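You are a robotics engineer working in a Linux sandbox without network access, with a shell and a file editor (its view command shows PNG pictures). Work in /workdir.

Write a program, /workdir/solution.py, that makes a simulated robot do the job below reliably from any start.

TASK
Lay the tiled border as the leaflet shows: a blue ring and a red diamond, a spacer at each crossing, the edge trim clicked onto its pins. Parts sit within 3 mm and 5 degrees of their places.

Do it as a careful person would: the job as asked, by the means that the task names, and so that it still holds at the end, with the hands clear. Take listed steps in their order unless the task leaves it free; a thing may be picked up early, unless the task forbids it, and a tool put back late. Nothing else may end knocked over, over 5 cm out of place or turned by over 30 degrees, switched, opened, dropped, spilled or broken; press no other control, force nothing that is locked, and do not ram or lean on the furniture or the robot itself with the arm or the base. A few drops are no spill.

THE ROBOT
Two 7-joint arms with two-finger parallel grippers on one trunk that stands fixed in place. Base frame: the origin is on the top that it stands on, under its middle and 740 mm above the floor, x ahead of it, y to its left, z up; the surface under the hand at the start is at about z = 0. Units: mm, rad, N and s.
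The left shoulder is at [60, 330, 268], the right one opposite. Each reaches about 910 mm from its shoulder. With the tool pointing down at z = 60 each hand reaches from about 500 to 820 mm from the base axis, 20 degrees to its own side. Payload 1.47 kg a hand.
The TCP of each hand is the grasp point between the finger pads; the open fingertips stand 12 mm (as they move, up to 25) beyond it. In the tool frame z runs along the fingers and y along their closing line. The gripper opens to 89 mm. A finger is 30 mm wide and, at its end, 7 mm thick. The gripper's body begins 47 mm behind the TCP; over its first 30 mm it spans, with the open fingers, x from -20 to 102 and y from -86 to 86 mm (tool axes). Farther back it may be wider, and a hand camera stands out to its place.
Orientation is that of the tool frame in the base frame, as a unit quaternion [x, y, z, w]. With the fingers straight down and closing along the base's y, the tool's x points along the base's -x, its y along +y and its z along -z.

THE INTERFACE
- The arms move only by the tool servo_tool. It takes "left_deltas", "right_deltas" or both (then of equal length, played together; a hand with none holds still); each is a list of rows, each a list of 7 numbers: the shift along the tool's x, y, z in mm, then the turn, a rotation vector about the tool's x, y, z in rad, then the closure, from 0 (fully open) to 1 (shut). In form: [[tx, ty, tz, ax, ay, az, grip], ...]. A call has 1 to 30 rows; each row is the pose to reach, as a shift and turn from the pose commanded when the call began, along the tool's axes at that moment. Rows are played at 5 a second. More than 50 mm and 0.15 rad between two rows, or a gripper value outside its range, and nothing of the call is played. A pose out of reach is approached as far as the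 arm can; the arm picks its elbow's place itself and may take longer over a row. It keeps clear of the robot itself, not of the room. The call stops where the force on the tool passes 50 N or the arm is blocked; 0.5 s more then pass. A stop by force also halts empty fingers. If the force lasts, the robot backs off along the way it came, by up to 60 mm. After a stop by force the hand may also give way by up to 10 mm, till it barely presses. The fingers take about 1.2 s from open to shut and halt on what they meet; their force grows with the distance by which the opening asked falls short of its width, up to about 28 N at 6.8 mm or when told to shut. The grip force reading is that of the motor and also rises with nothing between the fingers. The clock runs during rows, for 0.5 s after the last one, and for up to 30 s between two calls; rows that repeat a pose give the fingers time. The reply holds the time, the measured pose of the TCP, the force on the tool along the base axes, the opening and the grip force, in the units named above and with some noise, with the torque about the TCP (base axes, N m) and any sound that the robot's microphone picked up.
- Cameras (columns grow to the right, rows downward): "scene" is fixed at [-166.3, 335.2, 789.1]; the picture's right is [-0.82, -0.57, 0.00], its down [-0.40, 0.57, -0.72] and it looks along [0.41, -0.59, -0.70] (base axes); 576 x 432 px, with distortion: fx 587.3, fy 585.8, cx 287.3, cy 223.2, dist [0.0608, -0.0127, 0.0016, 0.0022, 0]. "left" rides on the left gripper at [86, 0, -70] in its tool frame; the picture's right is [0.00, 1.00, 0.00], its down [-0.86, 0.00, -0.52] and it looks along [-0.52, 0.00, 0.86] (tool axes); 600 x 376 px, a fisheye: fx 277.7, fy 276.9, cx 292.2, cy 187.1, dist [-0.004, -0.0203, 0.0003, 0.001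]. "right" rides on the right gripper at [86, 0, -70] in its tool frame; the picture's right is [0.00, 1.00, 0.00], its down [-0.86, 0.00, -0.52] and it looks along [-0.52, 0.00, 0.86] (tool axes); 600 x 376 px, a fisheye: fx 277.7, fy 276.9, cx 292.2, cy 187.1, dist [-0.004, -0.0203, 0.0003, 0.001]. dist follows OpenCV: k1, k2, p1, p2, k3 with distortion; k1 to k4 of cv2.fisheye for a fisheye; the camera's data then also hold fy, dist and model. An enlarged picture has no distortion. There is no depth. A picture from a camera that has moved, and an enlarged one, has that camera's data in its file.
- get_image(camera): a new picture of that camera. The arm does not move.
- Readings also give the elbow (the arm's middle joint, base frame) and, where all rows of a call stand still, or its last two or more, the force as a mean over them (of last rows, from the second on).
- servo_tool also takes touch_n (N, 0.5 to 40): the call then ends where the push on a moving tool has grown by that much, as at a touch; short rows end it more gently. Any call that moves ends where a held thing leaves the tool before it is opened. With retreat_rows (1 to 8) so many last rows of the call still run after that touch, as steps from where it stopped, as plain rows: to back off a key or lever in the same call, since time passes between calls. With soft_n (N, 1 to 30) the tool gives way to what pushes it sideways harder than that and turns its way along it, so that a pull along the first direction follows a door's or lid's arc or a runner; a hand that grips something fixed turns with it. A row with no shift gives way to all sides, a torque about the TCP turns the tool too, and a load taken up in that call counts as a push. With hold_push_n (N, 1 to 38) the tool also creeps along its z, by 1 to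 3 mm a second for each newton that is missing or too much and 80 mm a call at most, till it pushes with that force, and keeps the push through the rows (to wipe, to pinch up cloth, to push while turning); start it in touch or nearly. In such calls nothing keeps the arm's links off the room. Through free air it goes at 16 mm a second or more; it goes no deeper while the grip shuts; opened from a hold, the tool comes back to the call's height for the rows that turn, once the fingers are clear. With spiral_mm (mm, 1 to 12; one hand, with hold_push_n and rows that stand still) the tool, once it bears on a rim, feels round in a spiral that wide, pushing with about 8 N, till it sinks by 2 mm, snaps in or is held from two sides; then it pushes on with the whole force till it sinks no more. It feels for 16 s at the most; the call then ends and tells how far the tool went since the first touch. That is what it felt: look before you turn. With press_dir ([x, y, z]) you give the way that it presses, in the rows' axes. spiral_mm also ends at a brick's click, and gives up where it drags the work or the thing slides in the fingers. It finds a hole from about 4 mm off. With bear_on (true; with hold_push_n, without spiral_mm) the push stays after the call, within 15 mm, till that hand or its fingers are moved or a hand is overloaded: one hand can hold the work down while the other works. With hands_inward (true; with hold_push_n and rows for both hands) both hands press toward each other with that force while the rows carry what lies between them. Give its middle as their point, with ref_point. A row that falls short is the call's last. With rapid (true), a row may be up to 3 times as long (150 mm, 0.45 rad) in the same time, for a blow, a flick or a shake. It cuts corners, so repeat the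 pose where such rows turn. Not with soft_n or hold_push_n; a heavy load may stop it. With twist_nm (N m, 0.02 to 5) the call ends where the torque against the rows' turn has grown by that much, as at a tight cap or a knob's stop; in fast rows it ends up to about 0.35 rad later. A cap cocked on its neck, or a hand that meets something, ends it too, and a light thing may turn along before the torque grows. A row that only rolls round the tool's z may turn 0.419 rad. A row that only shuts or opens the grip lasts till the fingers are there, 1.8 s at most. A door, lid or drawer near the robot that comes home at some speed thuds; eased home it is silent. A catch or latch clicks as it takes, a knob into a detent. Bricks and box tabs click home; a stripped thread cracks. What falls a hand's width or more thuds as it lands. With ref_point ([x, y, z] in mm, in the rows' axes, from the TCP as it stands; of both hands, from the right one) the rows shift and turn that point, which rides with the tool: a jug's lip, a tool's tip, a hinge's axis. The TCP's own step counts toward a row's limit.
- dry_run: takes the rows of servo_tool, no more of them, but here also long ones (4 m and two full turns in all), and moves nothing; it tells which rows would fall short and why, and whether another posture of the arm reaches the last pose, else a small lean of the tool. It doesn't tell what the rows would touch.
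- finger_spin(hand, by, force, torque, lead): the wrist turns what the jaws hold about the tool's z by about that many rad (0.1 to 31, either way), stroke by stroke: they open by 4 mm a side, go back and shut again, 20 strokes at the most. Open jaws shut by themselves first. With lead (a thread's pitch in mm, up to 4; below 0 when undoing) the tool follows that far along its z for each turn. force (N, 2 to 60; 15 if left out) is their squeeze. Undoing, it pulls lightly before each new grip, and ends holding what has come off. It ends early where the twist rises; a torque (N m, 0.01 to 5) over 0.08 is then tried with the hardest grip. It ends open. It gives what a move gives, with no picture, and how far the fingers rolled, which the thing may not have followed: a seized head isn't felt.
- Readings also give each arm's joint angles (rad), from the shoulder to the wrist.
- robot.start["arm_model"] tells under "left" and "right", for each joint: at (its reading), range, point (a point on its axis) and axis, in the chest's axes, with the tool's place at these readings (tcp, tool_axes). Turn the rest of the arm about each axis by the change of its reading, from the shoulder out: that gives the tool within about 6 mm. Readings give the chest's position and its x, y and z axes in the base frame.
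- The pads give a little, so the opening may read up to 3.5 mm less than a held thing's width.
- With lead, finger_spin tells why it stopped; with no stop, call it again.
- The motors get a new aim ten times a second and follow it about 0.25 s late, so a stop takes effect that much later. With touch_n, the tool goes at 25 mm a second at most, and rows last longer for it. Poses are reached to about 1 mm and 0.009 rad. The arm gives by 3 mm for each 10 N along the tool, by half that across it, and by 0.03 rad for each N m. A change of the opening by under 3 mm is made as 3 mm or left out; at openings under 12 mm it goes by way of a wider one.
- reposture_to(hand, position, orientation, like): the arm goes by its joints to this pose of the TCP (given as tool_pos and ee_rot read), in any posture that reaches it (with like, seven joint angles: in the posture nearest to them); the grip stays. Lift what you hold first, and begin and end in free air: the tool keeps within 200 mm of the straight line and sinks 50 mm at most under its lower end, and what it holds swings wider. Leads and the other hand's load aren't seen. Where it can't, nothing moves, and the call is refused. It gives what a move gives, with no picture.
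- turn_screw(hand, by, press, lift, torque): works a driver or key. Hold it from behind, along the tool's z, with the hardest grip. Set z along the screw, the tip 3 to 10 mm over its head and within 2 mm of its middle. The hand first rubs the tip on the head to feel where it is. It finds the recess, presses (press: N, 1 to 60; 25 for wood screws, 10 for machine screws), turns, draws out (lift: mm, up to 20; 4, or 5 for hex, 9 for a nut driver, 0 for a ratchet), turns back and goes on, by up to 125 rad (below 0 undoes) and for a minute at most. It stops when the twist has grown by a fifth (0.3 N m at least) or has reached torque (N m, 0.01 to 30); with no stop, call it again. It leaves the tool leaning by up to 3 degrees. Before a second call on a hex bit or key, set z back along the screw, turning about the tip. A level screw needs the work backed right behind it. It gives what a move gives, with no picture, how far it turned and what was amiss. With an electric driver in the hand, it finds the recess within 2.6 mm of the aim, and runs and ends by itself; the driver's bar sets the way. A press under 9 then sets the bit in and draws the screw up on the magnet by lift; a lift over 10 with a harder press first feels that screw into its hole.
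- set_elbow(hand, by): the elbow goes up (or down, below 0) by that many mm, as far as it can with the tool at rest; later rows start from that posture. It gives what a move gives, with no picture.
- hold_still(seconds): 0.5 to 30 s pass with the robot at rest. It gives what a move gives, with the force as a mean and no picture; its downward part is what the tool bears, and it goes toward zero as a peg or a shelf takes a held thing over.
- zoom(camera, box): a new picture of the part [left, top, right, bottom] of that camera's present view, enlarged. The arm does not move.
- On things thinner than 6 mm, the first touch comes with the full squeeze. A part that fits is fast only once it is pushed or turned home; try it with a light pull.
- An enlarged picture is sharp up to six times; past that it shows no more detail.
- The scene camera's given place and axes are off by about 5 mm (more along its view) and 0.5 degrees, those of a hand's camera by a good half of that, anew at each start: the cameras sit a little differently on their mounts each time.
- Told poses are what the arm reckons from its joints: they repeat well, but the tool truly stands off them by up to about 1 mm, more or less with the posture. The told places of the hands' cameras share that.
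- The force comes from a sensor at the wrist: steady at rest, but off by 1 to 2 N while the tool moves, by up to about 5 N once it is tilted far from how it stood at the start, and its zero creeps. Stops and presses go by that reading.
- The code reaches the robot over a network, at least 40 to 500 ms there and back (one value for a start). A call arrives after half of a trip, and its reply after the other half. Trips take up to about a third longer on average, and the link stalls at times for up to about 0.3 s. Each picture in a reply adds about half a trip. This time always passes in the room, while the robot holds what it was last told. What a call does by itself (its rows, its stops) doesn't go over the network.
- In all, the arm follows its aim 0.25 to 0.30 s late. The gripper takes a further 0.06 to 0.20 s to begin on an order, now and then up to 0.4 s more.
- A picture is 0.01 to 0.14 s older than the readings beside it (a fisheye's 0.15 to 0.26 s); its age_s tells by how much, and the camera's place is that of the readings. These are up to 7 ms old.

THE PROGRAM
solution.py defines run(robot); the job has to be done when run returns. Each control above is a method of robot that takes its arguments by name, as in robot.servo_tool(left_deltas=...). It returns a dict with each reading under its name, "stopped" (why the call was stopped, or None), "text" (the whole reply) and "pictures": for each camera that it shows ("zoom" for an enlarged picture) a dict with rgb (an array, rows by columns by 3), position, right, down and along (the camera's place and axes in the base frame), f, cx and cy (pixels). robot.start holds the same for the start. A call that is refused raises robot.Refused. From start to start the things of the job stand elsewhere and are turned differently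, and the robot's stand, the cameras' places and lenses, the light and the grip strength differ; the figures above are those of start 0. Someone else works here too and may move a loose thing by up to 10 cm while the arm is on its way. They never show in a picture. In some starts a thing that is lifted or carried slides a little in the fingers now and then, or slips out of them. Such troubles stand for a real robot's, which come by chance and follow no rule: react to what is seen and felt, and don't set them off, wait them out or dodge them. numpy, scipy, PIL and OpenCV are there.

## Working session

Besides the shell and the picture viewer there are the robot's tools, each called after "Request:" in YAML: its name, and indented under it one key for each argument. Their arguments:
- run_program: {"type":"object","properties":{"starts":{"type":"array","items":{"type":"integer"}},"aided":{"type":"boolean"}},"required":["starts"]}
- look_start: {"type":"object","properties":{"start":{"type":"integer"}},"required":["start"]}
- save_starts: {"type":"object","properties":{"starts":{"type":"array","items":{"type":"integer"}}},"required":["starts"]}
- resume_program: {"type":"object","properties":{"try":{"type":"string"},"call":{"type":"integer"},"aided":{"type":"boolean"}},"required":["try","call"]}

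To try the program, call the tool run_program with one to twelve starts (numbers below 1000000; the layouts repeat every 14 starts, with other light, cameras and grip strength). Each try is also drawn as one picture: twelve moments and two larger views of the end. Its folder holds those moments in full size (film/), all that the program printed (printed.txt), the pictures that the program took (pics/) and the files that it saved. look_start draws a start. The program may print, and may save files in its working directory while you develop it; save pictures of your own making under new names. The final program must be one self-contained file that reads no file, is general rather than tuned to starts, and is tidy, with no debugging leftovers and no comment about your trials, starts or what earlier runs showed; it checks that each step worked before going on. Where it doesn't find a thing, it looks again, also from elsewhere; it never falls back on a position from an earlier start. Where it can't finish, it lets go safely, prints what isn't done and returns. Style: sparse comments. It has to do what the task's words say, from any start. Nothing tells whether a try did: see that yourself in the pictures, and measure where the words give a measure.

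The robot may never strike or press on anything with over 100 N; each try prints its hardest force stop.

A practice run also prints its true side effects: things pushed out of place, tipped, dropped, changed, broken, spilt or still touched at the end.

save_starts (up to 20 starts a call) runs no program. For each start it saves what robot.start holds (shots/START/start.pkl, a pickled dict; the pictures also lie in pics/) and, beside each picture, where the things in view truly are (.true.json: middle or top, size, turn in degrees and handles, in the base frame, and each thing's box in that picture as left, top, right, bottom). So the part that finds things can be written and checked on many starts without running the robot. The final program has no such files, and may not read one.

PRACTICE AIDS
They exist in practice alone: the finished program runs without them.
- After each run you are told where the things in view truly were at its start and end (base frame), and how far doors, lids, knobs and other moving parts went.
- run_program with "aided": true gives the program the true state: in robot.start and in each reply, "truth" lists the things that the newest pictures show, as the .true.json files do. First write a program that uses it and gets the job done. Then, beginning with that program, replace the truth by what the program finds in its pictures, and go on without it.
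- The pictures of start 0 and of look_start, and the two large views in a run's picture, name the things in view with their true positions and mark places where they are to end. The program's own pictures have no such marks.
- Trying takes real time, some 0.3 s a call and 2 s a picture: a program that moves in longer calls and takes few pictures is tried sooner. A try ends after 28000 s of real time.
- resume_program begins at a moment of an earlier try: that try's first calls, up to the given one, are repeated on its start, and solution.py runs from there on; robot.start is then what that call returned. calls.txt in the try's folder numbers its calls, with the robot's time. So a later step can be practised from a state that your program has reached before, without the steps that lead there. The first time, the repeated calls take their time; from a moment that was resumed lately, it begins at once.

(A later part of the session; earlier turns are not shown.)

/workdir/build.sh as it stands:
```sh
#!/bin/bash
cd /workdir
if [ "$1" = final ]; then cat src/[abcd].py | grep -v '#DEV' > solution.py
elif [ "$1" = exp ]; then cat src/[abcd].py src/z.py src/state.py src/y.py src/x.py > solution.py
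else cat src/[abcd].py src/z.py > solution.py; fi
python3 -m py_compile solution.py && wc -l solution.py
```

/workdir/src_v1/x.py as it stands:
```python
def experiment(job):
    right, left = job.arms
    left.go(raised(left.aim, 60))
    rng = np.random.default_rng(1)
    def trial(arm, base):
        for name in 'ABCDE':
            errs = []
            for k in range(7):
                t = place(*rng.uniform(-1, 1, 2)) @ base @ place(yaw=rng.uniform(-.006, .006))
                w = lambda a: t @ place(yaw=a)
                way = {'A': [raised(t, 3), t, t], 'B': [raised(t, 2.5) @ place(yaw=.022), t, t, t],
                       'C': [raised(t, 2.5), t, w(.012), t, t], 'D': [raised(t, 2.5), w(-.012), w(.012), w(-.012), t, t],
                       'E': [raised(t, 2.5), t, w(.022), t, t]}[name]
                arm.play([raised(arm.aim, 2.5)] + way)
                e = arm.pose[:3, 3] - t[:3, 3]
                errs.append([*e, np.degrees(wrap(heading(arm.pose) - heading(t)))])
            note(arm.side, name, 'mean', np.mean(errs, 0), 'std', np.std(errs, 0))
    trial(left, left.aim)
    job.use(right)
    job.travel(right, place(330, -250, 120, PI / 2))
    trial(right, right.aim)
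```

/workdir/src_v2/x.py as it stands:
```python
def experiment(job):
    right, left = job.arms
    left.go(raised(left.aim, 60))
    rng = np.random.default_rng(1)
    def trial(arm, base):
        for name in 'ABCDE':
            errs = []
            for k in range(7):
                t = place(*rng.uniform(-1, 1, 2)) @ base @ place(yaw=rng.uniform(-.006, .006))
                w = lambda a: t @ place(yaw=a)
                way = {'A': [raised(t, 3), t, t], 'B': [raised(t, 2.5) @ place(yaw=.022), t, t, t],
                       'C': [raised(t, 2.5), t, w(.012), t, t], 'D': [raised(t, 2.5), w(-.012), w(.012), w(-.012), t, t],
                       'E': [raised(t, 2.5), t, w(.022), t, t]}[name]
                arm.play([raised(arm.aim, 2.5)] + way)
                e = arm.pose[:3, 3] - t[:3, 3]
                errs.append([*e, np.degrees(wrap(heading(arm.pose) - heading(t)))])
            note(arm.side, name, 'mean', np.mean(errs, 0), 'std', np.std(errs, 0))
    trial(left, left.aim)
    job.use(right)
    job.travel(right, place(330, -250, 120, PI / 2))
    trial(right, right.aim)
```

```bash
cd /workdir; sed -n 400,720p src/d.py; cat src/z.py src/y.py; cat tmp/state.py
```

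```text
        keep(view, [(part.edges(view), pose, ())])  #DEV
        if share < 0.55 or lean(pose) > 0.22:
            raise Trouble('a part has shifted in the fingers')
        part.pose, plan.grip = pose, inv(pose) @ hand
        return pose

    def correction(self, arm, pose, goal):
        """The motion that takes a held part over its goal at its present height, and upright if it can."""
        goal = at_height(goal, pose[2, 3])
        if lean(pose) < 0.025 or not arm.reaches([goal @ inv(pose) @ arm.aim]):
            pose = levelled(pose, pose[2, 3])
        return goal @ inv(pose)

    def on_board(self, x, y):
        return self.room.board @ place(x, y) @ inv(self.room.board)

    def proper(self, slot):
        """The pose in which a laid part belongs."""
        if isinstance(slot, tuple):
            return self.slot_pose(slot)
        pose = self.room.board @ (place(-59.5, 0, FACE) if slot == 'trim' else place(0, CROSSINGS[slot], FACE + 16.5))
        if slot != 'trim' and slot in self.room.laid:
            pose = pose @ place(yaw=round(heading(inv(pose) @ self.room.laid[slot].pose) / (PI / 2)) * PI / 2)
        return pose

    # ------------------------------------------------------------ tiles

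    def slot_pose(self, slot):
        """Each motif's corner points to its crossing; a front tile lines up with the one behind it."""
        room, (row, column) = self.room, slot
        x, y = ROWS[row], COLUMNS[column]
        if row and (0, column) in room.laid:
            y = np.clip((inv(room.board) @ room.laid[0, column].pose)[1, 3], max(y - 0.4, -79.9), min(y + 0.4, 79.9))
        return room.board @ place(x, y, FACE, np.arctan2(1 if column % 2 == 0 else -1, -np.sign(x)) - PI / 4)

    def open_slots(self):
        """(slot, colour, pose) of the tiles whose turn it is."""
        for slots in ORDER:
            if slots := [slot for slot in slots if slot not in self.room.laid]:
                return [(slot, colour(slot), self.slot_pose(slot)) for slot in slots]
        return []

    def lay_tile(self):
        plan = self.fetch([(slot, kind, self.on_board(-9.5 * (slot in SLID_IN), 0) @ goal, 0.5 * (slot[1] in (1, 2)))
                           for slot, kind, goal in self.open_slots()])
        if plan is None:
            return
        arm, (row, column) = plan.arm, plan.slot
        inward = (column == 0) - (column == 3)
        for gap in (2.2, 3.5, 5):
            off_rails = self.on_board(-gap * (row == 0), inward * (1.6 if (row, column + inward) in self.room.laid else gap))
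            pose = self.in_hand(plan, (90, 85))
            arm.go_exactly(self.correction(arm, pose, off_rails @ plan.goal) @ arm.aim)
            drop = pose[2, 3] - FACE
            went = arm.lower(drop + 3, 3.5, 3)
            note('  down', round(went, 1), 'of', round(drop, 1))  #DEV
            if went > drop - 3.5:
                break
            arm.go_exactly(raised(arm.aim, went + 2))
        else:
            self.disturbed = True
            raise Trouble('a tile does not go down')
        pose = self.in_hand(plan, (90, 85), FACE)
        arm.hop_to(levelled(plan.goal, 0) @ inv(levelled(pose, 0)) @ arm.pose, 0.25, 0.3)
        self.release(plan, plan.goal)
        self.crooked.add(plan.slot)
        self.true_up(plan.slot, arm)

    def close(self, slot, shift, turn):
        miss = inv(self.slot_pose(slot)) @ self.room.laid[slot].pose
        return np.linalg.norm(miss[:2, 3]) < shift and abs(heading(miss)) < turn

    def straight(self, slot, tries):
        """Whether a tile lies well enough to leave room for the spacers."""
        slits = min(self.crossing(k)[1].min() for k in range(3) if slot[1] - k in (0, 1))
        note('    slits', slot, round(slits, 2))  #DEV
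        return (self.close(slot, 0.25 + 0.07 * tries, 0.006 + 0.0015 * tries)
                or self.close(slot, 1.2, 0.025) and slits > (2.9, 2.65)[slot[0]] - 0.05 * tries)

    def true_up(self, slot, arm=None):
        """Checks a laid tile and slides it to its place with the fingertips on its face."""
        tile, lag, last = self.room.laid[slot], 0.55, None
        arm = arm or self.go_to_one([(0, place(*tile.pose[:2, 3], 98, k * PI / 2)) for k in range(4)], 22, 46)
        for tries in range(9):
            arm.go(at_height(arm.aim, max(arm.aim[2, 3], 75)), place(*tile.pose[:2, 3], 98, heading(arm.aim)), rest=2)
            view, goal = self.study(arm, tile, (90, 85)), self.slot_pose(slot)
            spacers = [part.box(1) for part in self.room.laid.values() if part.kind == 'spacer']
            pose, share = best_fit([view], tile, [tile.pose, goal if last is None else last],
                                   (2, 2, 0.1, 0.002, 0.002, 0.03), (4, 2.5, 1.5, 0.7, 0.5), spacers)
            keep(view, [(TILES[tile.kind], pose, ())])  #DEV
            if share < 0.6:
                self.lose(tile, 'a tile does not lie flat in its place')
            tile.pose = levelled(pose, FACE)
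            miss, turn = goal[:2, 3] - pose[:2, 3], wrap(heading(goal) - heading(pose))
            note('  tile', slot, 'off', -miss, round(-np.degrees(turn), 2), f'{share:.2f}')  #DEV
            if self.straight(slot, tries) or (spacers or tries > 6) and tries > 1 and self.close(slot, 2, 0.05):
                return self.crooked.remove(slot)
            if last is not None and apart(last, pose) < 0.15:
                lag += 0.3
            arm.ask(22)
            arm.go_exactly(at_height(arm.aim, 70), place(*pose[:2, 3], FACE + fingertip(22) + 3, heading(arm.aim)))
            arm.lower(6, 2.5, 1.5)
            turn = (turn + 0.008 * np.sign(turn)) * (abs(turn) > 0.005)
            length = np.linalg.norm(miss)
            miss *= (length > 0.2) * (1 + (lag + 0.04 * length) / max(length, 0.2))
            pressed, aim = raised(arm.aim, -1.1), place(*miss, -1.7) @ swivelled(arm.aim, turn)
            arm.move(pressed, pressed, aim, aim, aim, raised(aim, 6), step=3, rest=0)
            last, tile.pose = tile.pose, goal
        raise Trouble('a tile could not be set straight')

    # ------------------------------------------------------------ spacers

    def crossing(self, k):
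        """The middle of the free cross between four tiles, and the widths of its two slits."""
        room = self.room
        frame = room.board @ place(0, CROSSINGS[k])
        lo, hi = np.full(2, -9.0), np.full(2, 9.0)
        for slot in itertools.product((0, 1), (k, k + 1)):
            pose = inv(frame) @ (room.laid[slot].pose if slot in room.laid else self.slot_pose(slot))
            pose = place(*pose[:2, 3], 0, wrap(heading(pose), PI / 2))
            side = np.sign(pose[:2, 3])
            near = apply(pose, np.c_[-side * np.array([[25, 25], [25, 15], [15, 25]]), np.zeros(3)])
            for axis in (0, 1):
                edge = near[[0, axis + 1], axis]
                if side[axis] > 0:
                    hi[axis] = min(hi[axis], *edge)
                else:
                    lo[axis] = max(lo[axis], *edge)
        return frame @ place(*(lo + hi) / 2, FACE + 16.5), hi - lo

    def set_spacer(self):
        room = self.room
        plan = self.fetch([(k, 'spacer', self.crossing(k)[0] @ place(yaw=turn * PI / 2), 0.0)
                           for k in range(3) if k not in room.laid for turn in range(4)])
        if plan is None:
            return
        arm, foot = plan.arm, place(z=-25.5)
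        for tries, offset in enumerate(((0, 0), (0, 0), (0, 0), (0, 0.4), (0, -0.4), (0.4, 0), (-0.4, 0))):
            pose = self.in_hand(plan, (48, 48))
            middle, slits = self.crossing(plan.slot)
            plan.goal = place(*middle[:3, 3], heading(plan.goal))
            move = self.correction(arm, pose @ foot, place(*offset) @ plan.goal @ foot)
            goal = move @ arm.pose
            arm.go_exactly(move @ arm.aim)
            arm.hop_to(goal, 0.3)
            drop = (move @ pose)[2, 3] + arm.aim[2, 3] - goal[2, 3] - plan.goal[2, 3]
            went = arm.lower(drop + 3.5, 3, 1.3)
            if went < drop - 3 and tries:
                went += arm.lower(drop + 3.5 - went, 8, 1.3)
            note('  down', round(went, 1), 'of', round(drop, 1), 'slits', slits)  #DEV
            if went > drop - 2:
                break
            arm.go_exactly(raised(arm.aim, went + 12 - drop))
        else:
            self.disturbed = True
            raise Trouble('a spacer does not go in')
        self.release(plan, plan.goal)
        arm.go(raised(arm.aim, 45), rest=2)
        view = self.study(arm, plan.part, (48, 48))
        tiles = [part.box() for part in room.laid.values() if part.kind in TILES]
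        pose, share = fit([view], plan.part, plan.goal, (0.5, 0.5, 2, 0.03, 0.03, 0.03), (2, 1, 0.6), tiles)
        note('  spacer', show(inv(room.board) @ pose), f'{share:.2f}')  #DEV
        keep(view, [(plan.part.edges(view), pose, tiles)])  #DEV
        if share < 0.5 or pose[2, 3] > plan.goal[2, 3] + 2.5:
            self.lose(plan.part, 'a spacer does not sit in its crossing')

    # ------------------------------------------------------------ trim

    def lay_trim(self):
        seat, low = self.proper('trim'), DEPTHS['trim'] + 0.9
        plan = self.fetch([('trim', 'trim', raised(seat, low), 0.0)])
        if plan is None:
            return
        arm = plan.arm
        for _ in range(4):
            pose = self.in_hand(plan, (50, 125))
            move, down = self.correction(arm, pose, seat), pose[2, 3] - 16 - 24.5
            over, goal = move @ arm.aim, move @ arm.pose
            arm.go_exactly(self.on_board(-2, 0) @ over)
            if arm.lower(down, 4, 3) > down - 1.5 and self.onto_pins(arm, raised(over, -down), goal):
                break
            arm.go_exactly(over)
        else:
            raise Trouble('the trim does not find its pins')
        self.release(plan, seat)
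        arm.go(raised(arm.aim, 50))

    def onto_pins(self, arm, start, goal):
        """Lowers the held trim till the inner finger is just above the tiles."""
        arm.go(start, step=3)
        arm.hop_to(goal, 0.3)
        left = lambda: (arm.shift @ arm.pose)[2, 3] - fingertip(14) - FACE - 0.7
        arm.lower(left(), 4, 1.5)
        note('  down, left', round(left(), 1), show(arm.pose), arm.force)  #DEV
        for radius in (1.2, 1.8):
            if left() > 0.8 or arm.force[2] > 1:
                arm.wiggle(min(left() + 0.3, 2.5), radius)
                note('  wiggle, left', round(left(), 1), show(arm.pose), arm.force)  #DEV
        return left() < 1.2

    def press_trim(self):
        seat, trim = self.proper('trim'), self.room.laid['trim']
        spots = [(abs(y) / 20, seat @ place(0, y, fingertip(0) + 46, yaw))
                 for y in (0, 20, -20, 40, -40, 60, -60) for yaw in (PI / 2, -PI / 2)]
        arm = self.go_to_one(spots, 0, 54)
        view, snaps = self.study(arm, trim, (50, 125)), arm.snaps
        guesses = [raised(seat, z) @ motion(np.array([0, 0, 0, tilt, 0, 0])) for z, tilt in ((1.5, 0), (4, .04), (4, -.04), (8, 0))]
        pose, share = best_fit([view], trim, guesses, (0.7, 0.7, 1, 0.01, 0.005, 0.005), (2, 1, 0.6))
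        note('  trim', show(inv(seat) @ pose), f'{share:.2f}')  #DEV
        keep(view, [(trim.edges(view), pose, ())])  #DEV
        if share < 0.5:
            self.lose(trim, 'the trim does not lie on its pins')
        above = inv(arm.shift) @ raised(arm.aim, -32)
        for radius in (1.3, 1.8, 2.4, None):
            arm.go_exactly(above)
            top = 14 - arm.lower(18, 3, 2)
            note('  touch', round(top, 1))  #DEV
            if not -3 < top < 11.5:
                self.lose(trim, 'the trim does not lie on its pins')
            if top < 2.6 or radius is None:
                break
            arm.wiggle(2, radius)
        for force in (18, 28, 38, None):
            if force:
                arm.play([arm.aim] * 8, hold_push_n=force, soft_n=3)
            else:
                arm.play([raised(arm.aim, -z) for z in (1.3, 2.6, 2.6, 2.6)])
            note('  press', force, show(arm.pose), arm.force, brief(arm.reply))  #DEV
            if arm.snaps > snaps:
                break
        arm.play([arm.aim] * 8, hold_push_n=2, soft_n=2)
        note('  eased', show(arm.pose), arm.force)  #DEV
        arm.move(raised(arm.aim, 30), step=10)
        arm.go(raised(above, 55))
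        self.clicked = any(arm.snaps for arm in self.arms)
        if not self.clicked:
            self.failed['press'] += 1
            if self.failed['press'] % 2 == 0:
                trim.pose = pose
                self.room.loose.append(self.room.laid.pop('trim'))
            raise Trouble('the trim does not click')

    # ------------------------------------------------------------ the whole

    def let_go(self):
        """Sets down what is still held, on a free spot if it can, and lifts the open hands clear."""
        plan = self.carrying
        if plan:
            arm, part = plan.arm, plan.part
            arm.play([arm.aim] * 3)
            origin, part.pose = part.pose[:2, 3], arm.pose @ inv(plan.grip)
            if arm.opening > plan.width - 4:
                self.failed[plan.key] += 0.7
                for aside in itertools.islice(self.room.side_plans(arm, part, plan.grip, lambda _: True), 4):
                    if way := self.way_with(aside, arm.aim):
                        if arm.move(way[0], step=12) and arm.move(*way[1:]):
                            arm.move(raised(aside.goal @ aside.grip, 30))
                        break
                if arm.opening > plan.width - 4:
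                    arm.lower(70, 3.5, 3)
                part.pose = arm.pose @ inv(plan.grip)
            else:
                back = origin - part.pose[:2, 3]
                part.pose = place(*back * min(1, 60 / (np.linalg.norm(back) + 1))) @ part.pose
            self.carrying, self.lost = None, part
        for arm in self.arms:
            if not arm.parked and arm.aim[2, 3] < 110:
                if arm.closure == 1:
                    arm.grip(min(arm.opening + 8, 89))
                arm.move(at_height(arm.aim, 120), step=15)

    def next_step(self):
        room = self.room
        if room is None:
            return self.explore
        self.crooked &= set(room.laid)
        steps = [(self.lost, self.look_for_lost), (self.unsure, self.search),
                 (any(not part.on_table for part in room.loose), lambda: self.fetch([])),
                 (self.disturbed, self.inspect), (self.crooked, lambda: self.true_up(min(self.crooked))),
                 (self.open_slots(), self.lay_tile), (any(k not in room.laid for k in range(3)), self.set_spacer),
                 ('trim' not in room.laid, self.lay_trim), (not self.clicked, self.press_trim),
                 (not self.inspected, self.inspect)]
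        return next((step for due, step in steps if due), None)

    def undone(self):
        laid = self.room.laid if self.room else {}
        tiles = sum(isinstance(slot, tuple) and slot not in self.crooked for slot in laid)
        spacers = sum(k in laid for k in range(3))
        return [text for text, due in ((f'{8 - tiles} tiles', tiles < 8), (f'{3 - spacers} spacers', spacers < 3),
                                       ('the trim', not self.clicked), ('the last check', not self.inspected)) if due]

    def work(self):
        """Takes step after step till all is done, or till too many in a row bring no progress."""
        troubles = (Trouble, self.robot.Refused, ValueError, cv2.error)
        best = idle = 0
        while (step := self.next_step()) and idle < 24:
            try:
                step()
            except troubles as trouble:
                note('TROUBLE', trouble, '' if isinstance(trouble, Trouble) else traceback.format_exc())  #DEV
                print('Setback:', trouble)
                with contextlib.suppress(*troubles):
                    self.let_go()
            done = len(self.room.laid) if self.room else 0
            best, idle = max(best, done), 0 if done > best else idle + 1 + 2 * (step in (self.explore, self.search))

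    def finish(self):
        self.let_go()
        for arm in self.arms:
            arm.ask(89)
        self.use(None)


def run(robot):
    job = Job(robot)
    try:
        job.work()
    finally:
        with contextlib.suppress(Trouble, robot.Refused):
            job.finish()
        print('Not done: ' + ', '.join(job.undone()) if job.undone() else 'The border is laid.')


# ---- development harness
import pickle, time, traceback, os
np.set_printoptions(precision=2, suppress=True, linewidth=200)
_LOG, _REC, _KEEP = [None], [], []
def note(*a):
    t = _REC[-1][2].get('time_s', 0) if _REC and isinstance(_REC[-1][2], dict) else 0
    print(f'{len(_REC):3d}', *a, file=_LOG[0], flush=True)
def show(T): return f'[{T[0,3]:.2f} {T[1,3]:.2f} {T[2,3]:.2f} y{np.degrees(heading(T)):.2f} l{np.degrees(lean(T)):.1f}]'
def brief(r):
    return ' | '.join(l for l in r['text'].split('\n') if not l.startswith(('left_', 'right_', 'chest', 'time')) and 'joints allow' not in l)[:260]
def keep(view, items): pass
class _Recorder:
    def __init__(s, robot): s.robot, s.start, s.Refused = robot, robot.start, robot.Refused; s.t = {}
    def __getattr__(s, name):
        def call(**kw):
            t0 = time.time()
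            try: r = getattr(s.robot, name)(**kw)
            except s.Refused as e:
                _REC.append((name, kw, str(e))); note('REFUSED', name, e); raise
            a = s.t.setdefault(name, [0, 0]); a[0] += 1; a[1] += time.time() - t0
            q = dict(r); q['pictures'] = {k: dict(p, rgb=cv2.imencode('.png', p['rgb'])[1]) for k, p in r.get('pictures', {}).items()}
            _REC.append((name, kw, q))
            if 'heard' in r.get('text', ''): note('  HEARD', brief(r))
            return r
        return call
_run = run
def run(robot):
    _LOG[0] = open('log.txt', 'w'); r = _Recorder(robot); t0 = time.time()
    try: _run(r)
    except Exception: traceback.print_exc(); traceback.print_exc(file=_LOG[0])
    note('END sim', [x[2].get('time_s') for x in _REC if isinstance(x[2], dict) and 'time_s' in x[2]][-1:], 'real', round(time.time() - t0), 'cpu', round(time.process_time()), {k: (v[0], round(v[1])) for k, v in r.t.items()})
    pickle.dump((robot.start, _REC), open('rec.pkl', 'wb'))


# ---- restoring a state for experiments
def restore(robot):
    import zlib, base64
    st = pickle.loads(zlib.decompress(base64.b64decode(_STATE)))
    robot.start = st['start']
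    job = Job(robot)
    job.room = Room(st['board'], st['heights'], st['bare'])
    job.room.loose = [Part(*p) for p in st['loose']]
    job.room.laid = {k: Part(*p) for k, p in st['laid'].items()}
    for arm in job.arms:
        a = st['arms'][arm.side]
        arm.camera.__dict__.update(a['cam'])
        arm.closure, arm.shift, arm.parked, arm.aim = a['closure'], a['shift'], a['parked'], a['aim']
    if st['carrying']:
        side, part, grip, goal, slot = st['carrying']
        job.carrying = Plan([a for a in job.arms if a.side == side][0], Part(*part), grip, goal, slot)
    return job
def _run(robot):
    experiment(restore(robot))
# usage: state.py RUN K : dumps the job's state after K calls, for resume experiments (build.sh exp)
import sys
args=sys.argv[1:]; sys.argv=sys.argv[:1]
exec(open('/workdir/tmp/replay.py').read())
import zlib,base64
job=replay(args[0],int(args[1]),10**9)
room=job.room
heights=np.zeros(GRID.shape[:2],np.float32)
for z,d in zip(STOREYS,room.distance): heights[d==0]=z+1
P=lambda p:(p.kind,p.pose)
c=job.carrying
st=dict(board=room.board,heights=heights,bare=room.bare,loose=[P(p) for p in room.loose],laid={k:P(p) for k,p in room.laid.items()},
  arms={a.side:dict(cam=dict(a.camera.__dict__),closure=a.closure,shift=a.shift,parked=a.parked,aim=a.aim) for a in job.arms},
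  carrying=c and (c.arm.side,P(c.part),c.grip,c.goal,c.slot))
st['start']={k:v for k,v in RB.start.items() if k!='pictures'}
st['start']['pictures']={s:{k:v for k,v in p.items() if k!='rgb'} for s,p in RB.start['pictures'].items()}
for n,kw,r in RB.rec[:RB.k]:
    if isinstance(r,dict) and 'left_tool_pos' in r: st['start'].update({k:v for k,v in r.items() if k!='pictures'})
open('/workdir/src/state.py','w').write('_STATE = %r\n'%base64.b64encode(zlib.compress(pickle.dumps(st))))
print('laid',list(room.laid),'carrying',c and (c.arm.side,c.part.kind,c.slot))
```

```bash
cd /workdir; ./build.sh; cat src/a.py
```

```text
1766 solution.py
"""Lays the tiled border: eight tiles, three spacers and the edge trim (mm, rad, N)."""
import collections
import contextlib
import functools
import itertools

import cv2
import numpy as np
from scipy.spatial.transform import Rotation

PI = np.pi
BED, RAIL, FACE = 12.0, 20.0, 28.0
CROSSINGS = (-53.0, 0.0, 53.0)
CAMERA_AT = np.array([86.0, 0.0, -70.0])
CAMERA_AXES = np.array([[0, 1, 0], [-0.8552, 0, -0.5184], [-0.5184, 0, 0.8552]]).T
LIGHT, BLUE, RED, GREEN, TABLE = range(5)


class Trouble(Exception):
    pass


# ---------------------------------------------------------------- geometry

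def wrap(angle, period=2 * PI):
    return (angle + period / 2) % period - period / 2


def rigid(axes, at):
    T = np.eye(4)
    T[:3, :3], T[:3, 3] = axes, at
    return T


def motion(v):
    return rigid(Rotation.from_rotvec(v[3:6]).as_matrix(), v[:3])


def place(x=0.0, y=0.0, z=0.0, yaw=0.0):
    return motion(np.array([x, y, z, 0, 0, yaw], float))


def pitched(angle):
    return motion(np.array([0, 0, 0, 0, angle, 0], float))


def inv(T):
    return rigid(T[:3, :3].T, -T[:3, :3].T @ T[:3, 3])


def apply(T, points):
    return np.asarray(points, float) @ T[:3, :3].T + T[:3, 3]


def heading(T):
    return np.arctan2(T[1, 0] - T[0, 1], T[0, 0] + T[1, 1])


def lean(T):
    return np.arccos(np.clip(T[2, 2], -1, 1))


def levelled(T, z):
    return place(*T[:2, 3], z, heading(T))


def flat(T):
    return np.array([T[0, 3], T[1, 3], heading(T)])


def apart(A, B):
    return np.hypot(*(A[:2, 3] - B[:2, 3]))


def corners(lo, hi):
    return np.array(list(itertools.product(*zip(lo, hi))), float)


def lattice(lo, hi, step):
    axes = [np.linspace(a, b, int(np.ceil((b - a) / step)) + 1) for a, b in zip(lo, hi)]
    return np.stack(np.meshgrid(*axes, indexing='ij'), -1).reshape(-1, len(lo))


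def ring(radius, z, n=24):
    a = np.arange(n) * 2 * PI / n
    return np.c_[radius * np.cos(a), radius * np.sin(a), np.full(n, z)]


def hidden(eye, points, boxes):
    """Which points lie behind one of the boxes (pose, low corner, high corner)."""
    out = np.zeros(points.shape[:-1], bool)
    for T, lo, hi in boxes:
        start = apply(inv(T), eye)
        way = apply(inv(T), points) - start + 1e-9
        a, b = (lo - start) / way, (hi - start) / way
        enter, leave = np.minimum(a, b).max(-1), np.maximum(a, b).min(-1)
        out |= (enter < leave) & (enter < 1) & (leave > 0)
    return out


def fingertip(opening):
    return np.interp(opening, [0, 15, 30, 49, 60, 70, 80, 89], [24.3, 25.2, 25.0, 23.3, 21.5, 19.2, 16.0, 12.2])


def hand_boxes(hand, opening, margin=0.0):
    """A hand's pose is an upright frame at its TCP: z up from the fingers, x away from the camera."""
    tip, half = -fingertip(opening), opening / 2
    spans = [((-38, -90, 47), (40, 90, 80))]
    for lo, hi in (((-15, half, tip), (15, half + 7.5, 30)),
                   ((-16, half + 2, tip + 17), (16, half + 15, 30)),
                   ((-20, half + 3, tip + 40), (20, half + 28, 50)),
                   ((-20, half + 3, tip + 56), (20, half + 44, 50))):
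        spans += [(lo, hi), ((lo[0], -hi[1], lo[2]), (hi[0], -lo[1], hi[2]))]
    return [(hand, np.array(lo) - margin, np.array(hi) + margin) for lo, hi in spans]


# ---------------------------------------------------------------- pictures

class Camera:
    """What has been learned of a hand's camera: how it sits, and the table's tint in its eyes."""

    def __init__(self):
        self.mount, self.table, self.margin = np.zeros(6), np.zeros(2), 5.0


class View:
    def __init__(self, picture, hand, opening, camera):
        self.lens = {k: v for k, v in picture.items() if k != 'rgb'}
        self.rgb = picture['rgb']
        u, _, v = np.linalg.svd(np.c_[picture['right'], picture['down'], picture['along']])
        self.told = rigid(u @ v, picture['position'])
        self.hand, self.opening, self.camera = hand, opening, camera
        self.shift = np.eye(4)
        r, g, b = cv2.split(cv2.GaussianBlur(self.rgb.astype(np.float32), (0, 0), 0.7))
        self.layers = [(r + g + b) / 3, b - r, r - g, g - np.maximum(r, b), 40 * np.log((g + 6) ** 2 / (r + 6) / (b + 6))]
        r, g, b = (np.log(cv2.GaussianBlur(c, (0, 0), 0.7) + 6) for c in (r, g, b))
        self.tints = cv2.merge([g - r, g - b])

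    @property
    def pose(self):
        return self.shift @ self.told @ motion(self.camera.mount)

    @property
    def eye(self):
        return self.pose[:3, 3]

    def pixels(self, q):
        lens = self.lens
        if lens.get('model') == 'fisheye':
            return fisheye(lens, q)
        return q[..., :2] / np.maximum(q[..., 2:], 1.0) * lens['f'] + (lens['cx'], lens['cy'])

    def project(self, points):
        return self.pixels(apply(inv(self.pose), points))

    def sample(self, image, uv):
        grid = uv.reshape(-1, uv.shape[-2], 2).astype(np.float32)
        out = cv2.remap(image, grid, None, cv2.INTER_LINEAR, borderMode=cv2.BORDER_REPLICATE)
        return out.reshape(uv.shape[:-1] + image.shape[2:])

    def sees(self, points, boxes=()):
        q = apply(inv(self.pose), points)
        uv = self.pixels(q)
        rows, cols = self.rgb.shape[:2]
        ok = (uv > 3).all(-1) & (uv < (cols - 4, rows - 4)).all(-1)
        ok &= q[..., 2] > 0.52 * np.linalg.norm(q, axis=-1)
        boxes = hand_boxes(self.shift @ self.hand, self.opening, self.camera.margin) + list(boxes)
        ok[ok] = ~hidden(self.eye, points[ok], boxes)
        return ok

    def colours(self, points):
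        """How far each point looks like table, spacer, blue or red paint: 0 to 1."""
        a, b = np.moveaxis(self.sample(self.tints, self.project(points)) - self.camera.table, -1, 0)
        shares = {'table': (0.1 - np.hypot(a, b)) / 0.05, 'spacer': (np.minimum(a, b) - 0.1) / 0.12,
                  'blue': (a - b - 0.25) / 0.3, 'red': (-a - abs(b) - 0.2) / 0.25}
        return {name: np.clip(share, 0, 1).astype(np.float32) for name, share in shares.items()}


def fisheye(lens, q):
    r = np.hypot(q[..., 0], q[..., 1]) + 1e-9
    a = np.arctan2(r, q[..., 2])
    a = a * np.polyval([*lens['dist'][::-1], 1], np.minimum(a, 1.3) ** 2)
    return q[..., :2] * (a / r)[..., None] * (lens['f'], lens['fy']) + (lens['cx'], lens['cy'])


# ---------------------------------------------------------------- edge models
# A row of a model: point, direction along the edge, direction across it, layer, sign of the
# layer's change across it (0: either), weight.

def stroke(a, b, across, layer, sign, weight=1.0, step=2.0):
    a, b = np.array(a, float), np.array(b, float)
    n = max(1, int(np.linalg.norm(b - a) / step))
    along = (b - a) / np.linalg.norm(b - a)
    return np.array([[*(a + (b - a) * (k + 0.5) / n), *along, *across, layer, sign, weight] for k in range(n)])


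def arc(centre, radius, first, last, layer, sign, weight=1.0, step=2.0):
    n = int(radius * (last - first) / step)
    a = first + (last - first) * (np.arange(n) + 0.5) / n
    out = np.c_[np.cos(a), np.sin(a), np.zeros(n)]
    return np.c_[centre + radius * out, -out[:, 1], out[:, 0], out[:, 2], out, np.tile([layer, sign, weight], (n, 1))]


def tile_edges(colour):
    """The origin is the middle of the face; the motif grows from the corner at (25, 25)."""
    def both(x, y0, y1, layer, sign, weight):
        return [stroke((x, y0, 0), (x, y1, 0), (np.sign(x), 0, 0), layer, sign, weight),
                stroke((y0, x, 0), (y1, x, 0), (0, np.sign(x), 0), layer, sign, weight)]
    rows = both(-25, -23, 23, LIGHT, -1, 0.6)
    if colour == 'blue':
        rows += both(25, -18, 5, BLUE, -1, 1) + both(25, 7.5, 24, LIGHT, -1, 0.6)
        rows += [arc((25, 25, 0), 19, PI + 0.05, 1.5 * PI - 0.05, BLUE, 1),
                 arc((25, 25, 0), 44, PI + 0.03, 1.5 * PI - 0.03, BLUE, -1)]
    else:
        rows += both(25, -22, 24, BLUE, 1, 1)
        rows += [stroke((23, -23, 0), (-23, 23, 0), (1, 1, 0), RED, 1),
                 stroke((24, 4, 0), (4, 24, 0), (1, 1, 0), RED, -1)]
    return np.vstack(rows)


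def rim(lo, hi, z, eye, on_table, step):
    """The top edges of a grey block. Where its side faces the eye, they part grey from grey."""
    rows = []
    for k, (end, sign) in itertools.product((0, 1), ((lo, -1), (hi, 1))):
        a, b = np.array([*lo, z]) + (2, 2, 0), np.array([*hi, z]) - (2, 2, 0)
        a[k] = b[k] = end[k]
        green = on_table and (eye[k] - end[k]) * sign < 0.05 * eye[2]
        rows.append(stroke(a, b, np.eye(3)[k] * sign, *((TABLE, 1) if green else (LIGHT, 0)), 1, step))
    return rows


def board_edges(eye):
    """The origin lies on the table under the middle crossing, with x toward the back rail."""
    rows = rim((-85, -130), (75, 130), BED, eye, True, 5)
    rows += [stroke((x, -103, RAIL), (x, 103, RAIL), (1, 0, 0), LIGHT, 0, 0.6, 4) for x in (52.15, 59.85)]
    rows += [stroke((-50, y, RAIL), (50, y, RAIL), (0, 1, 0), LIGHT, 0, 0.6, 4)
             for y in (-112.85, -105.15, 105.15, 112.85)]
    return np.vstack(rows)


def trim_edges(eye, on_table):
    sides, ends = (rim((-7, -113), (7, 113), 0, eye, on_table, step)[k:k + 2] for k, step in ((0, 7), (2, 1.5)))
    return np.vstack(sides + ends + [arc((0, y, 0), 3, 0, 2 * PI, LIGHT, 1, 1, 0.7) for y in (-85, 85)])


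def silhouette(view, pose, parts, layer, sign, step=0.7):
    """The outline that a union of convex parts has in a view."""
    hulls, rows = [], []
    for part in parts:
        uv = view.project(apply(pose, part)).astype(np.float32)
        order = cv2.convexHull(uv, returnPoints=False)[:, 0]
        hulls.append(uv[order])
        eye = apply(inv(pose), view.eye)
        for a, b in zip(part[order], part[np.roll(order, 1)]):
            across = np.cross(b - a, a - eye)
            across *= np.sign(across @ (a - part.mean(0))) / np.linalg.norm(across)
            rows.append(stroke(a, b, across, layer, sign, 1, step))
    rows = np.vstack(rows)
    free = np.ones(len(rows), bool)
    for gap in (0.15, 0.7):
        outside = view.project(apply(pose, rows[:, :3] + gap * rows[:, 6:9]))
        for hull in hulls:
            free &= np.array([cv2.pointPolygonTest(hull, tuple(map(float, p)), False) < 0 for p in outside])
    return rows[free]


TILES = {colour: tile_edges(colour) for colour in ('blue', 'red')}
SPACER = [corners((-10.95, -1.1, -25.45), (10.95, 1.1, -16.55)),
          corners((-1.1, -10.95, -25.45), (1.1, 10.95, -16.55)),
          np.vstack([ring(9, -16.5), ring(9, -15)]), np.vstack([ring(5, -15), ring(5, -1), ring(4, 0)])]


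class Part:
    """A loose thing. Its pose is that of the middle of its top."""
    SIZES = {'blue': (50, 50, 16), 'red': (50, 50, 16), 'spacer': (22, 22, 25.5), 'trim': (14, 226, 16)}

    def __init__(self, kind, pose):
        self.kind, self.pose = kind, pose
        x, y, self.height = self.SIZES[kind]
        self.lo, self.hi = np.array([-x / 2, -y / 2, -self.height]), np.array([x / 2, y / 2, 0])

    def box(self, margin=0.0):
        return self.pose, self.lo - margin, self.hi + margin

    @property
    def toppled(self):
        return self.kind == 'spacer' and lean(self.pose) > 0.7

    @property
    def width(self):
        """What the jaws close on: of a spacer its stem, or its disc when it lies on its side."""
        return 18 if self.toppled else 10 if self.kind == 'spacer' else self.SIZES[self.kind][0]

    @property
    def on_table(self):
        return lean(self.pose) < 1e-3 and abs(self.pose[2, 3] - self.height) < 0.1

    def edges(self, view, on_table=False):
        if self.kind == 'spacer':
            return lambda pose: silhouette(view, pose, SPACER, GREEN, -1)
        if self.kind == 'trim':
            return lambda pose: trim_edges(apply(inv(pose), view.eye), on_table)
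        return TILES[self.kind]


# ---------------------------------------------------------------- fitting

def find_edges(view, pose, rows, reach, boxes):
    """Looks across each model edge, `reach` mm to either side, for the step that it expects."""
    points = apply(pose, rows[:, :3])
    keep = view.sees(points, boxes)
    rows, points = rows[keep], points[keep]
    if not len(rows):
        return rows, np.zeros((0, 2)), np.zeros((0, 2)), np.zeros(0)
    uv = view.project(points)
    along = view.project(points + rows[:, 3:6] @ pose[:3, :3].T * 0.1) - uv
    along /= np.linalg.norm(along, axis=1, keepdims=True) + 1e-9
    normal = along[:, ::-1] * (1, -1)
    across = view.project(points + rows[:, 6:9] @ pose[:3, :3].T * 0.1) - uv
    normal *= np.where((normal * across).sum(1) < 0, -1, 1)[:, None]
    scale = view.lens['f'] / np.median(np.linalg.norm(points - view.eye, axis=1))
    span = max(2.0, reach * scale)
    steps = np.arange(-np.ceil(span) - 1.5, np.ceil(span) + 1.6, 0.5)
    line = uv[:, None] + normal[:, None] * steps[:, None]
    profile, index = np.zeros(line.shape[:2]), np.arange(len(rows))
    for layer in np.unique(rows[:, 9]).astype(int):
        own = rows[:, 9] == layer
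        profile[own] = sum(view.sample(view.layers[layer], line[own] + along[own, None] * k) for k in range(-2, 3)) / 5
    slope, steps = profile[:, 4:] - profile[:, :-4], steps[2:-2]
    slope = np.where(rows[:, 10:11] == 0, abs(slope), slope * rows[:, 10:11])
    peaks = (slope[:, 1:-1] >= slope[:, :-2]) & (slope[:, 1:-1] > slope[:, 2:])
    merit = peaks * np.maximum(slope[:, 1:-1], 0) * np.exp(-0.5 * (steps[1:-1] / span) ** 2)
    k = merit.argmax(1) + 1
    a, b, c = slope[index, k - 1], slope[index, k], slope[index, k + 1]
    offset = steps[k] + 0.25 * np.clip((c - a) / np.maximum(2 * b - a - c, 1e-6), -1, 1)
    strength = np.clip((merit.max(1) - 1.5) / 6, 0, 1)
    return rows, normal, uv + normal * offset[:, None], strength


def refine(things, poses, spread, reaches, start=0.0):
    """Fits unknowns x, with prior `spread`, so that the models lie on the pictures' edges.

    things: (view, rows or a function of the pose that gives them, boxes in the way);
    poses(x): each model's pose in the base frame. Gives x and, for each thing, the share of its
    visible edges that was found and their number.
    """
    spread = np.array(spread, float)
    free = np.flatnonzero(spread)
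    x = np.zeros(len(spread)) + start
    eyes = [inv(view.pose) for view, _, _ in things]

    def misfit(x):
        return np.concatenate([((thing[0].pixels(apply(eye @ T, rows[:, :3])) - uv) * normal).sum(1)
                               for thing, eye, T, (rows, normal, uv, _) in zip(things, eyes, poses(x), found)])

    for reach in reaches:
        found = [find_edges(view, T, rows(T) if callable(rows) else rows, reach, boxes)
                 for (view, rows, boxes), T in zip(things, poses(x))]
        weight = np.concatenate([rows[:, 11] * strength for rows, _, _, strength in found])
        if not weight.any():
            return x, [(0.0, 0)] * len(things)
        e = misfit(x)
        J = np.array([misfit(x + 1e-3 * spread * (np.arange(len(x)) == k)) - e for k in free]).T / 1e-3
        now, change = x[free] / spread[free], np.zeros(len(free))
        for _ in range(6):
            left = e + J @ change
            size = max(0.6, 1.5 * np.median(abs(left[weight > 0])))
            w = weight / (1 + (left / size) ** 2) ** 1.5 / (1.5 * size) ** 2
            change = -np.linalg.solve(J.T @ (J * w[:, None]) + np.eye(len(free)), J.T @ (w * e) + now)
        x[free] += change * spread[free]
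    hit = (abs(misfit(x)) < 1.6) & (np.concatenate([f[3] for f in found]) > 0.3)
    hits = np.split(hit, np.cumsum([len(f[0]) for f in found])[:-1])
    return x, [(h.mean() if len(h) else 0.0, len(h)) for h in hits]


def fit(views, part, pose, spread, reaches, boxes=(), axes=None, on_table=False):
    """A part's pose and the share of its edges found; `spread` is along `axes`, or else along its own."""
    frame = pose if axes is None else rigid(axes[:3, :3], pose[:3, 3])
    rest = inv(frame) @ pose
    x, found = refine([(view, part.edges(view, on_table), boxes) for view in views],
                      lambda x: [frame @ motion(x) @ rest] * len(views), spread, reaches)
    count = sum(n for _, n in found)
    return frame @ motion(x) @ rest, sum(share * n for share, n in found) / count if count > 20 else 0.0


def best_fit(views, part, guesses, *args, enough=0.85, **options):
    best = (part.pose, 0.0)
    for guess in guesses:
        best = max(best, fit(views, part, guess, *args, **options), key=lambda f: f[1])
        if best[1] > enough:
            break
    return best
```

Request:
run_program:
  starts: [37,38,39]

```text
start 37: the program ran to its end; ended at 272 s after 190 calls; force stops 0; side effects: none; picture: runs/018_start37/film.png
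truly, at the start (base frame, mm): blue cement tile middle [408.0, -39.0, 8.0], turned -5.0 degrees; blue cement tile middle [363.0, -514.0, 8.0], turned -117.0 degrees; blue cement tile middle [279.0, 34.0, 8.0], turned 80.0 degrees; blue cement tile middle [189.0, -448.0, 8.0], turned -146.0 degrees; red cement tile middle [396.0, -393.0, 8.0], turned 108.0 degrees; red cement tile middle [297.0, -51.0, 8.0], turned 179.0 degrees; red cement tile middle [275.0, -453.0, 8.0], turned 7.0 degrees; red cement tile middle [373.0, 101.0, 8.0], turned -86.0 degrees; green cross spacer middle [175.0, -38.0, 13.0], turned -73.0 degrees; green cross spacer middle [243.0, -36.0, 13.0], turned -95.0 degrees; green cross spacer middle [153.0, 54.0, 13.0], turned -42.0 degrees; front edge trim middle [155.0, -281.0, 8.0], turned -89.0 degrees; leaflet middle [555.0, -197.0, 133.0], turned -91.0 degrees; chrome cover dome middle [275.0, 190.0, 12.0], turned -90.0 degrees; red handwheel middle [360.0, 230.0, 11.0], turned -90.0 degrees; brass bonnet middle [190.0, 205.0, 29.0], turned -90.0 degrees
truly, at the end (base frame, mm): blue cement tile middle [332.0, -150.0, 20.0], turned -180.0 degrees; blue cement tile middle [332.0, -204.0, 20.0], turned 90.0 degrees; blue cement tile middle [278.0, -150.0, 20.0], turned -90.0 degrees; blue cement tile middle [189.0, -448.0, 8.0], turned -146.0 degrees; red cement tile middle [396.0, -393.0, 8.0], turned 108.0 degrees; red cement tile middle [332.0, -310.0, 20.0], turned 90.0 degrees; red cement tile middle [276.0, -316.0, 25.0], turned -8.0 degrees; red cement tile middle [332.0, -257.0, 20.0], turned 180.0 degrees; green cross spacer middle [175.0, -38.0, 13.0], turned -73.0 degrees; green cross spacer middle [243.0, -36.0, 13.0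], turned -95.0 degrees; green cross spacer middle [153.0, 54.0, 13.0], turned -42.0 degrees; front edge trim middle [155.0, -281.0, 8.0], turned -89.0 degrees; chrome cover dome middle [275.0, 190.0, 12.0], turned -90.0 degrees; blue index button middle [270.0, 275.0, 7.0], turned -90.0 degrees; brass bonnet middle [190.0, 205.0, 29.0], turned -90.0 degrees
Setback: the grip missed
Setback: the right arm was stopped on its way
Not done: 3 tiles, 3 spacers, the trim, the last check
Traceback (most recent call last):
  File "solution.py", line 1763, in run
    try: _run(r)
         ~~~~^^^
  File "solution.py", line 1728, in run
    job.work()
    ~~~~~~~~^^
  File "solution.py", line 1709, in work
    step()
    ~~~~^^
  File "solution.py", line 1689, in <lambda>
    (any(not part.on_table for part in room.loose), lambda: self.fetch([])),
                                                            ~~~~~~~~~~^^^^
  File "solution.py", line 1331, in fetch
    plan = self.choose(wishes)
  File "solution.py", line 1305, in choose
    for plan in itertools.islice(room.side_plans(arm, part, grip, suits), 4 if strays else 2):
                ~~~~~~~~~~~~~~~~^^^^^^^^^^^^^^^^^^^^^^^^^^^^^^^^^^^^^^^^^^^^^^^^^^^^^^^^^^^^^
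  File "solution.py", line 999, in side_plans
    if any(np.linalg.norm((spot - other) * (1, 1, 60)) < 50 for other in found + [here] * part.on_table):
                                                                                 ~~~~~~~^~~~~~~~~~~~~~~
TypeError: can't multiply sequence by non-int of type 'numpy.bool'

start 38: the program ran to its end; ended at 389 s after 240 calls; force stops 0; side effects: none; picture: runs/018_start38/film.png
truly, at the start (base frame, mm): blue cement tile middle [375.0, -52.0, 8.0], turned 2.0 degrees; blue cement tile middle [201.0, -517.0, 8.0], turned -61.0 degrees; blue cement tile middle [293.0, 92.0, 8.0], turned 80.0 degrees; blue cement tile middle [186.0, -441.0, 8.0], turned 176.0 degrees; red cement tile middle [396.0, -471.0, 8.0], turned 92.0 degrees; red cement tile middle [307.0, -12.0, 8.0], turned -174.0 degrees; red cement tile middle [299.0, -456.0, 8.0], turned 7.0 degrees; red cement tile middle [413.0, 47.0, 8.0], turned -79.0 degrees; green cross spacer middle [105.0, -121.0, 13.0], turned -59.0 degrees; green cross spacer middle [136.0, -17.0, 13.0], turned -113.0 degrees; green cross spacer middle [223.0, 14.0, 13.0], turned -59.0 degrees; front edge trim middle [157.0, -267.0, 8.0], turned -89.0 degrees; leaflet middle [545.0, -223.0, 133.0], turned -92.0 degrees; chrome cover dome middle [275.0, 190.0, 12.0], turned -90.0 degrees; red handwheel middle [360.0, 230.0, 11.0], turned -90.0 degrees; brass bonnet middle [190.0, 205.0, 29.0], turned -90.0 degrees
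truly, at the end (base frame, mm): blue cement tile middle [332.0, -150.0, 20.0], turned -180.0 degrees; blue cement tile middle [332.0, -203.0, 20.0], turned 90.0 degrees; blue cement tile middle [279.0, -150.0, 20.0], turned -90.0 degrees; blue cement tile middle [186.0, -441.0, 8.0], turned 176.0 degrees; red cement tile middle [278.0, -256.0, 20.0], turned -90.0 degrees; red cement tile middle [332.0, -310.0, 20.0], turned 90.0 degrees; red cement tile middle [332.0, -256.0, 20.0], turned -180.0 degrees; red cement tile middle [278.0, -309.0, 20.0], turned 0.0 degrees; green cross spacer middle [105.0, -121.0, 13.0], turned -59.0 degrees; green cross spacer middle [136.0, -17.0, 13.0], turned -113.0 degrees; green cross spacer middle [223.0, 14.0, 13.0], turned -59.0 degrees; front edge trim middle [157.0, -267.0, 8.0], turned -89.0 degrees; red handwheel middle [360.0, 230.0, 11.0], turned -90.0 degrees; chrome cover dome middle [275.0, 190.0, 12.0], turned -90.0 degrees; brass bonnet middle [190.0, 205.0, 29.0], turned -90.0 degrees; leaflet middle [564.0, 475.0, 133.0], turned -90.0 degrees
Not done: 1 tiles, 3 spacers, the trim, the last check
Traceback (most recent call last):
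  File "solution.py", line 1763, in run
    try: _run(r)
         ~~~~^^^
  File "solution.py", line 1728, in run
    job.work()
    ~~~~~~~~^^
  File "solution.py", line 1709, in work
    step()
    ~~~~^^
  File "solution.py", line 1455, in lay_tile
    plan = self.fetch([(slot, kind, self.on_board(-9.5 * (slot in SLID_IN), 0) @ goal, 0.5 * (slot[1] in (1, 2)))
  File "solution.py", line 1331, in fetch
    plan = self.choose(wishes)
  File "solution.py", line 1305, in choose
    for plan in itertools.islice(room.side_plans(arm, part, grip, suits), 4 if strays else 2):
                ~~~~~~~~~~~~~~~~^^^^^^^^^^^^^^^^^^^^^^^^^^^^^^^^^^^^^^^^^^^^^^^^^^^^^^^^^^^^^
  File "solution.py", line 999, in side_plans
    if any(np.linalg.norm((spot - other) * (1, 1, 60)) < 50 for other in found + [here] * part.on_table):
                                                                                 ~~~~~~~^~~~~~~~~~~~~~~
TypeError: can't multiply sequence by non-int of type 'numpy.bool'

start 39: the program ran to its end; ended at 363 s after 259 calls; force stops 0; side effects: none; picture: runs/018_start39/film.png
truly, at the start (base frame, mm): blue cement tile middle [396.0, -33.0, 8.0], turned -20.0 degrees; blue cement tile middle [324.0, -539.0, 8.0], turned -101.0 degrees; blue cement tile middle [276.0, 85.0, 8.0], turned 90.0 degrees; blue cement tile middle [189.0, -425.0, 8.0], turned 158.0 degrees; red cement tile middle [399.0, -465.0, 8.0], turned 89.0 degrees; red cement tile middle [274.0, -11.0, 8.0], turned 161.0 degrees; red cement tile middle [269.0, -456.0, 8.0], turned -4.0 degrees; red cement tile middle [407.0, 65.0, 8.0], turned -99.0 degrees; green cross spacer middle [151.0, -71.0, 13.0], turned -106.0 degrees; green cross spacer middle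 [101.0, -38.0, 13.0], turned -49.0 degrees; green cross spacer middle [164.0, -1.0, 13.0], turned -72.0 degrees; front edge trim middle [170.0, -235.0, 8.0], turned -92.0 degrees; leaflet middle [571.0, -302.0, 133.0], turned -90.0 degrees; red handwheel middle [360.0, 230.0, 11.0], turned -90.0 degrees; chrome cover dome middle [275.0, 190.0, 12.0], turned -90.0 degrees; brass bonnet middle [190.0, 205.0, 29.0], turned -90.0 degrees
truly, at the end (base frame, mm): blue cement tile middle [332.0, -150.0, 20.0], turned -180.0 degrees; blue cement tile middle [279.0, -150.0, 20.0], turned -90.0 degrees; blue cement tile middle [332.0, -203.0, 20.0], turned 90.0 degrees; blue cement tile middle [189.0, -425.0, 8.0], turned 158.0 degrees; red cement tile middle [279.0, -310.0, 20.0], turned 0.0 degrees; red cement tile middle [332.0, -310.0, 20.0], turned 90.0 degrees; red cement tile middle [279.0, -257.0, 20.0], turned -90.0 degrees; red cement tile middle [332.0, -257.0, 20.0], turned 180.0 degrees; green cross spacer middle [151.0, -71.0, 13.0], turned -106.0 degrees; green cross spacer middle [101.0, -38.0, 13.0], turned -49.0 degrees; green cross spacer middle [164.0, -1.0, 13.0], turned -72.0 degrees; front edge trim middle [170.0, -235.0, 8.0], turned -92.0 degrees; chrome cover dome middle [275.0, 190.0, 12.0], turned -90.0 degrees; brass bonnet middle [190.0, 205.0, 29.0], turned -90.0 degrees
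Setback: the right arm was stopped on its way
Setback: the right arm was stopped on its way
Setback: the right arm was stopped on its way
Not done: 1 tiles, 3 spacers, the trim, the last check
Traceback (most recent call last):
  File "solution.py", line 1763, in run
    try: _run(r)
         ~~~~^^^
  File "solution.py", line 1728, in run
    job.work()
    ~~~~~~~~^^
  File "solution.py", line 1709, in work
    step()
    ~~~~^^
  File "solution.py", line 1455, in lay_tile
    plan = self.fetch([(slot, kind, self.on_board(-9.5 * (slot in SLID_IN), 0) @ goal, 0.5 * (slot[1] in (1, 2)))
  File "solution.py", line 1331, in fetch
    plan = self.choose(wishes)
  File "solution.py", line 1305, in choose
    for plan in itertools.islice(room.side_plans(arm, part, grip, suits), 4 if strays else 2):
                ~~~~~~~~~~~~~~~~^^^^^^^^^^^^^^^^^^^^^^^^^^^^^^^^^^^^^^^^^^^^^^^^^^^^^^^^^^^^^
  File "solution.py", line 999, in side_plans
    if any(np.linalg.norm((spot - other) * (1, 1, 60)) < 50 for other in found + [here] * part.on_table):
                                                                                 ~~~~~~~^~~~~~~~~~~~~~~
TypeError: can't multiply sequence by non-int of type 'numpy.bool'
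```

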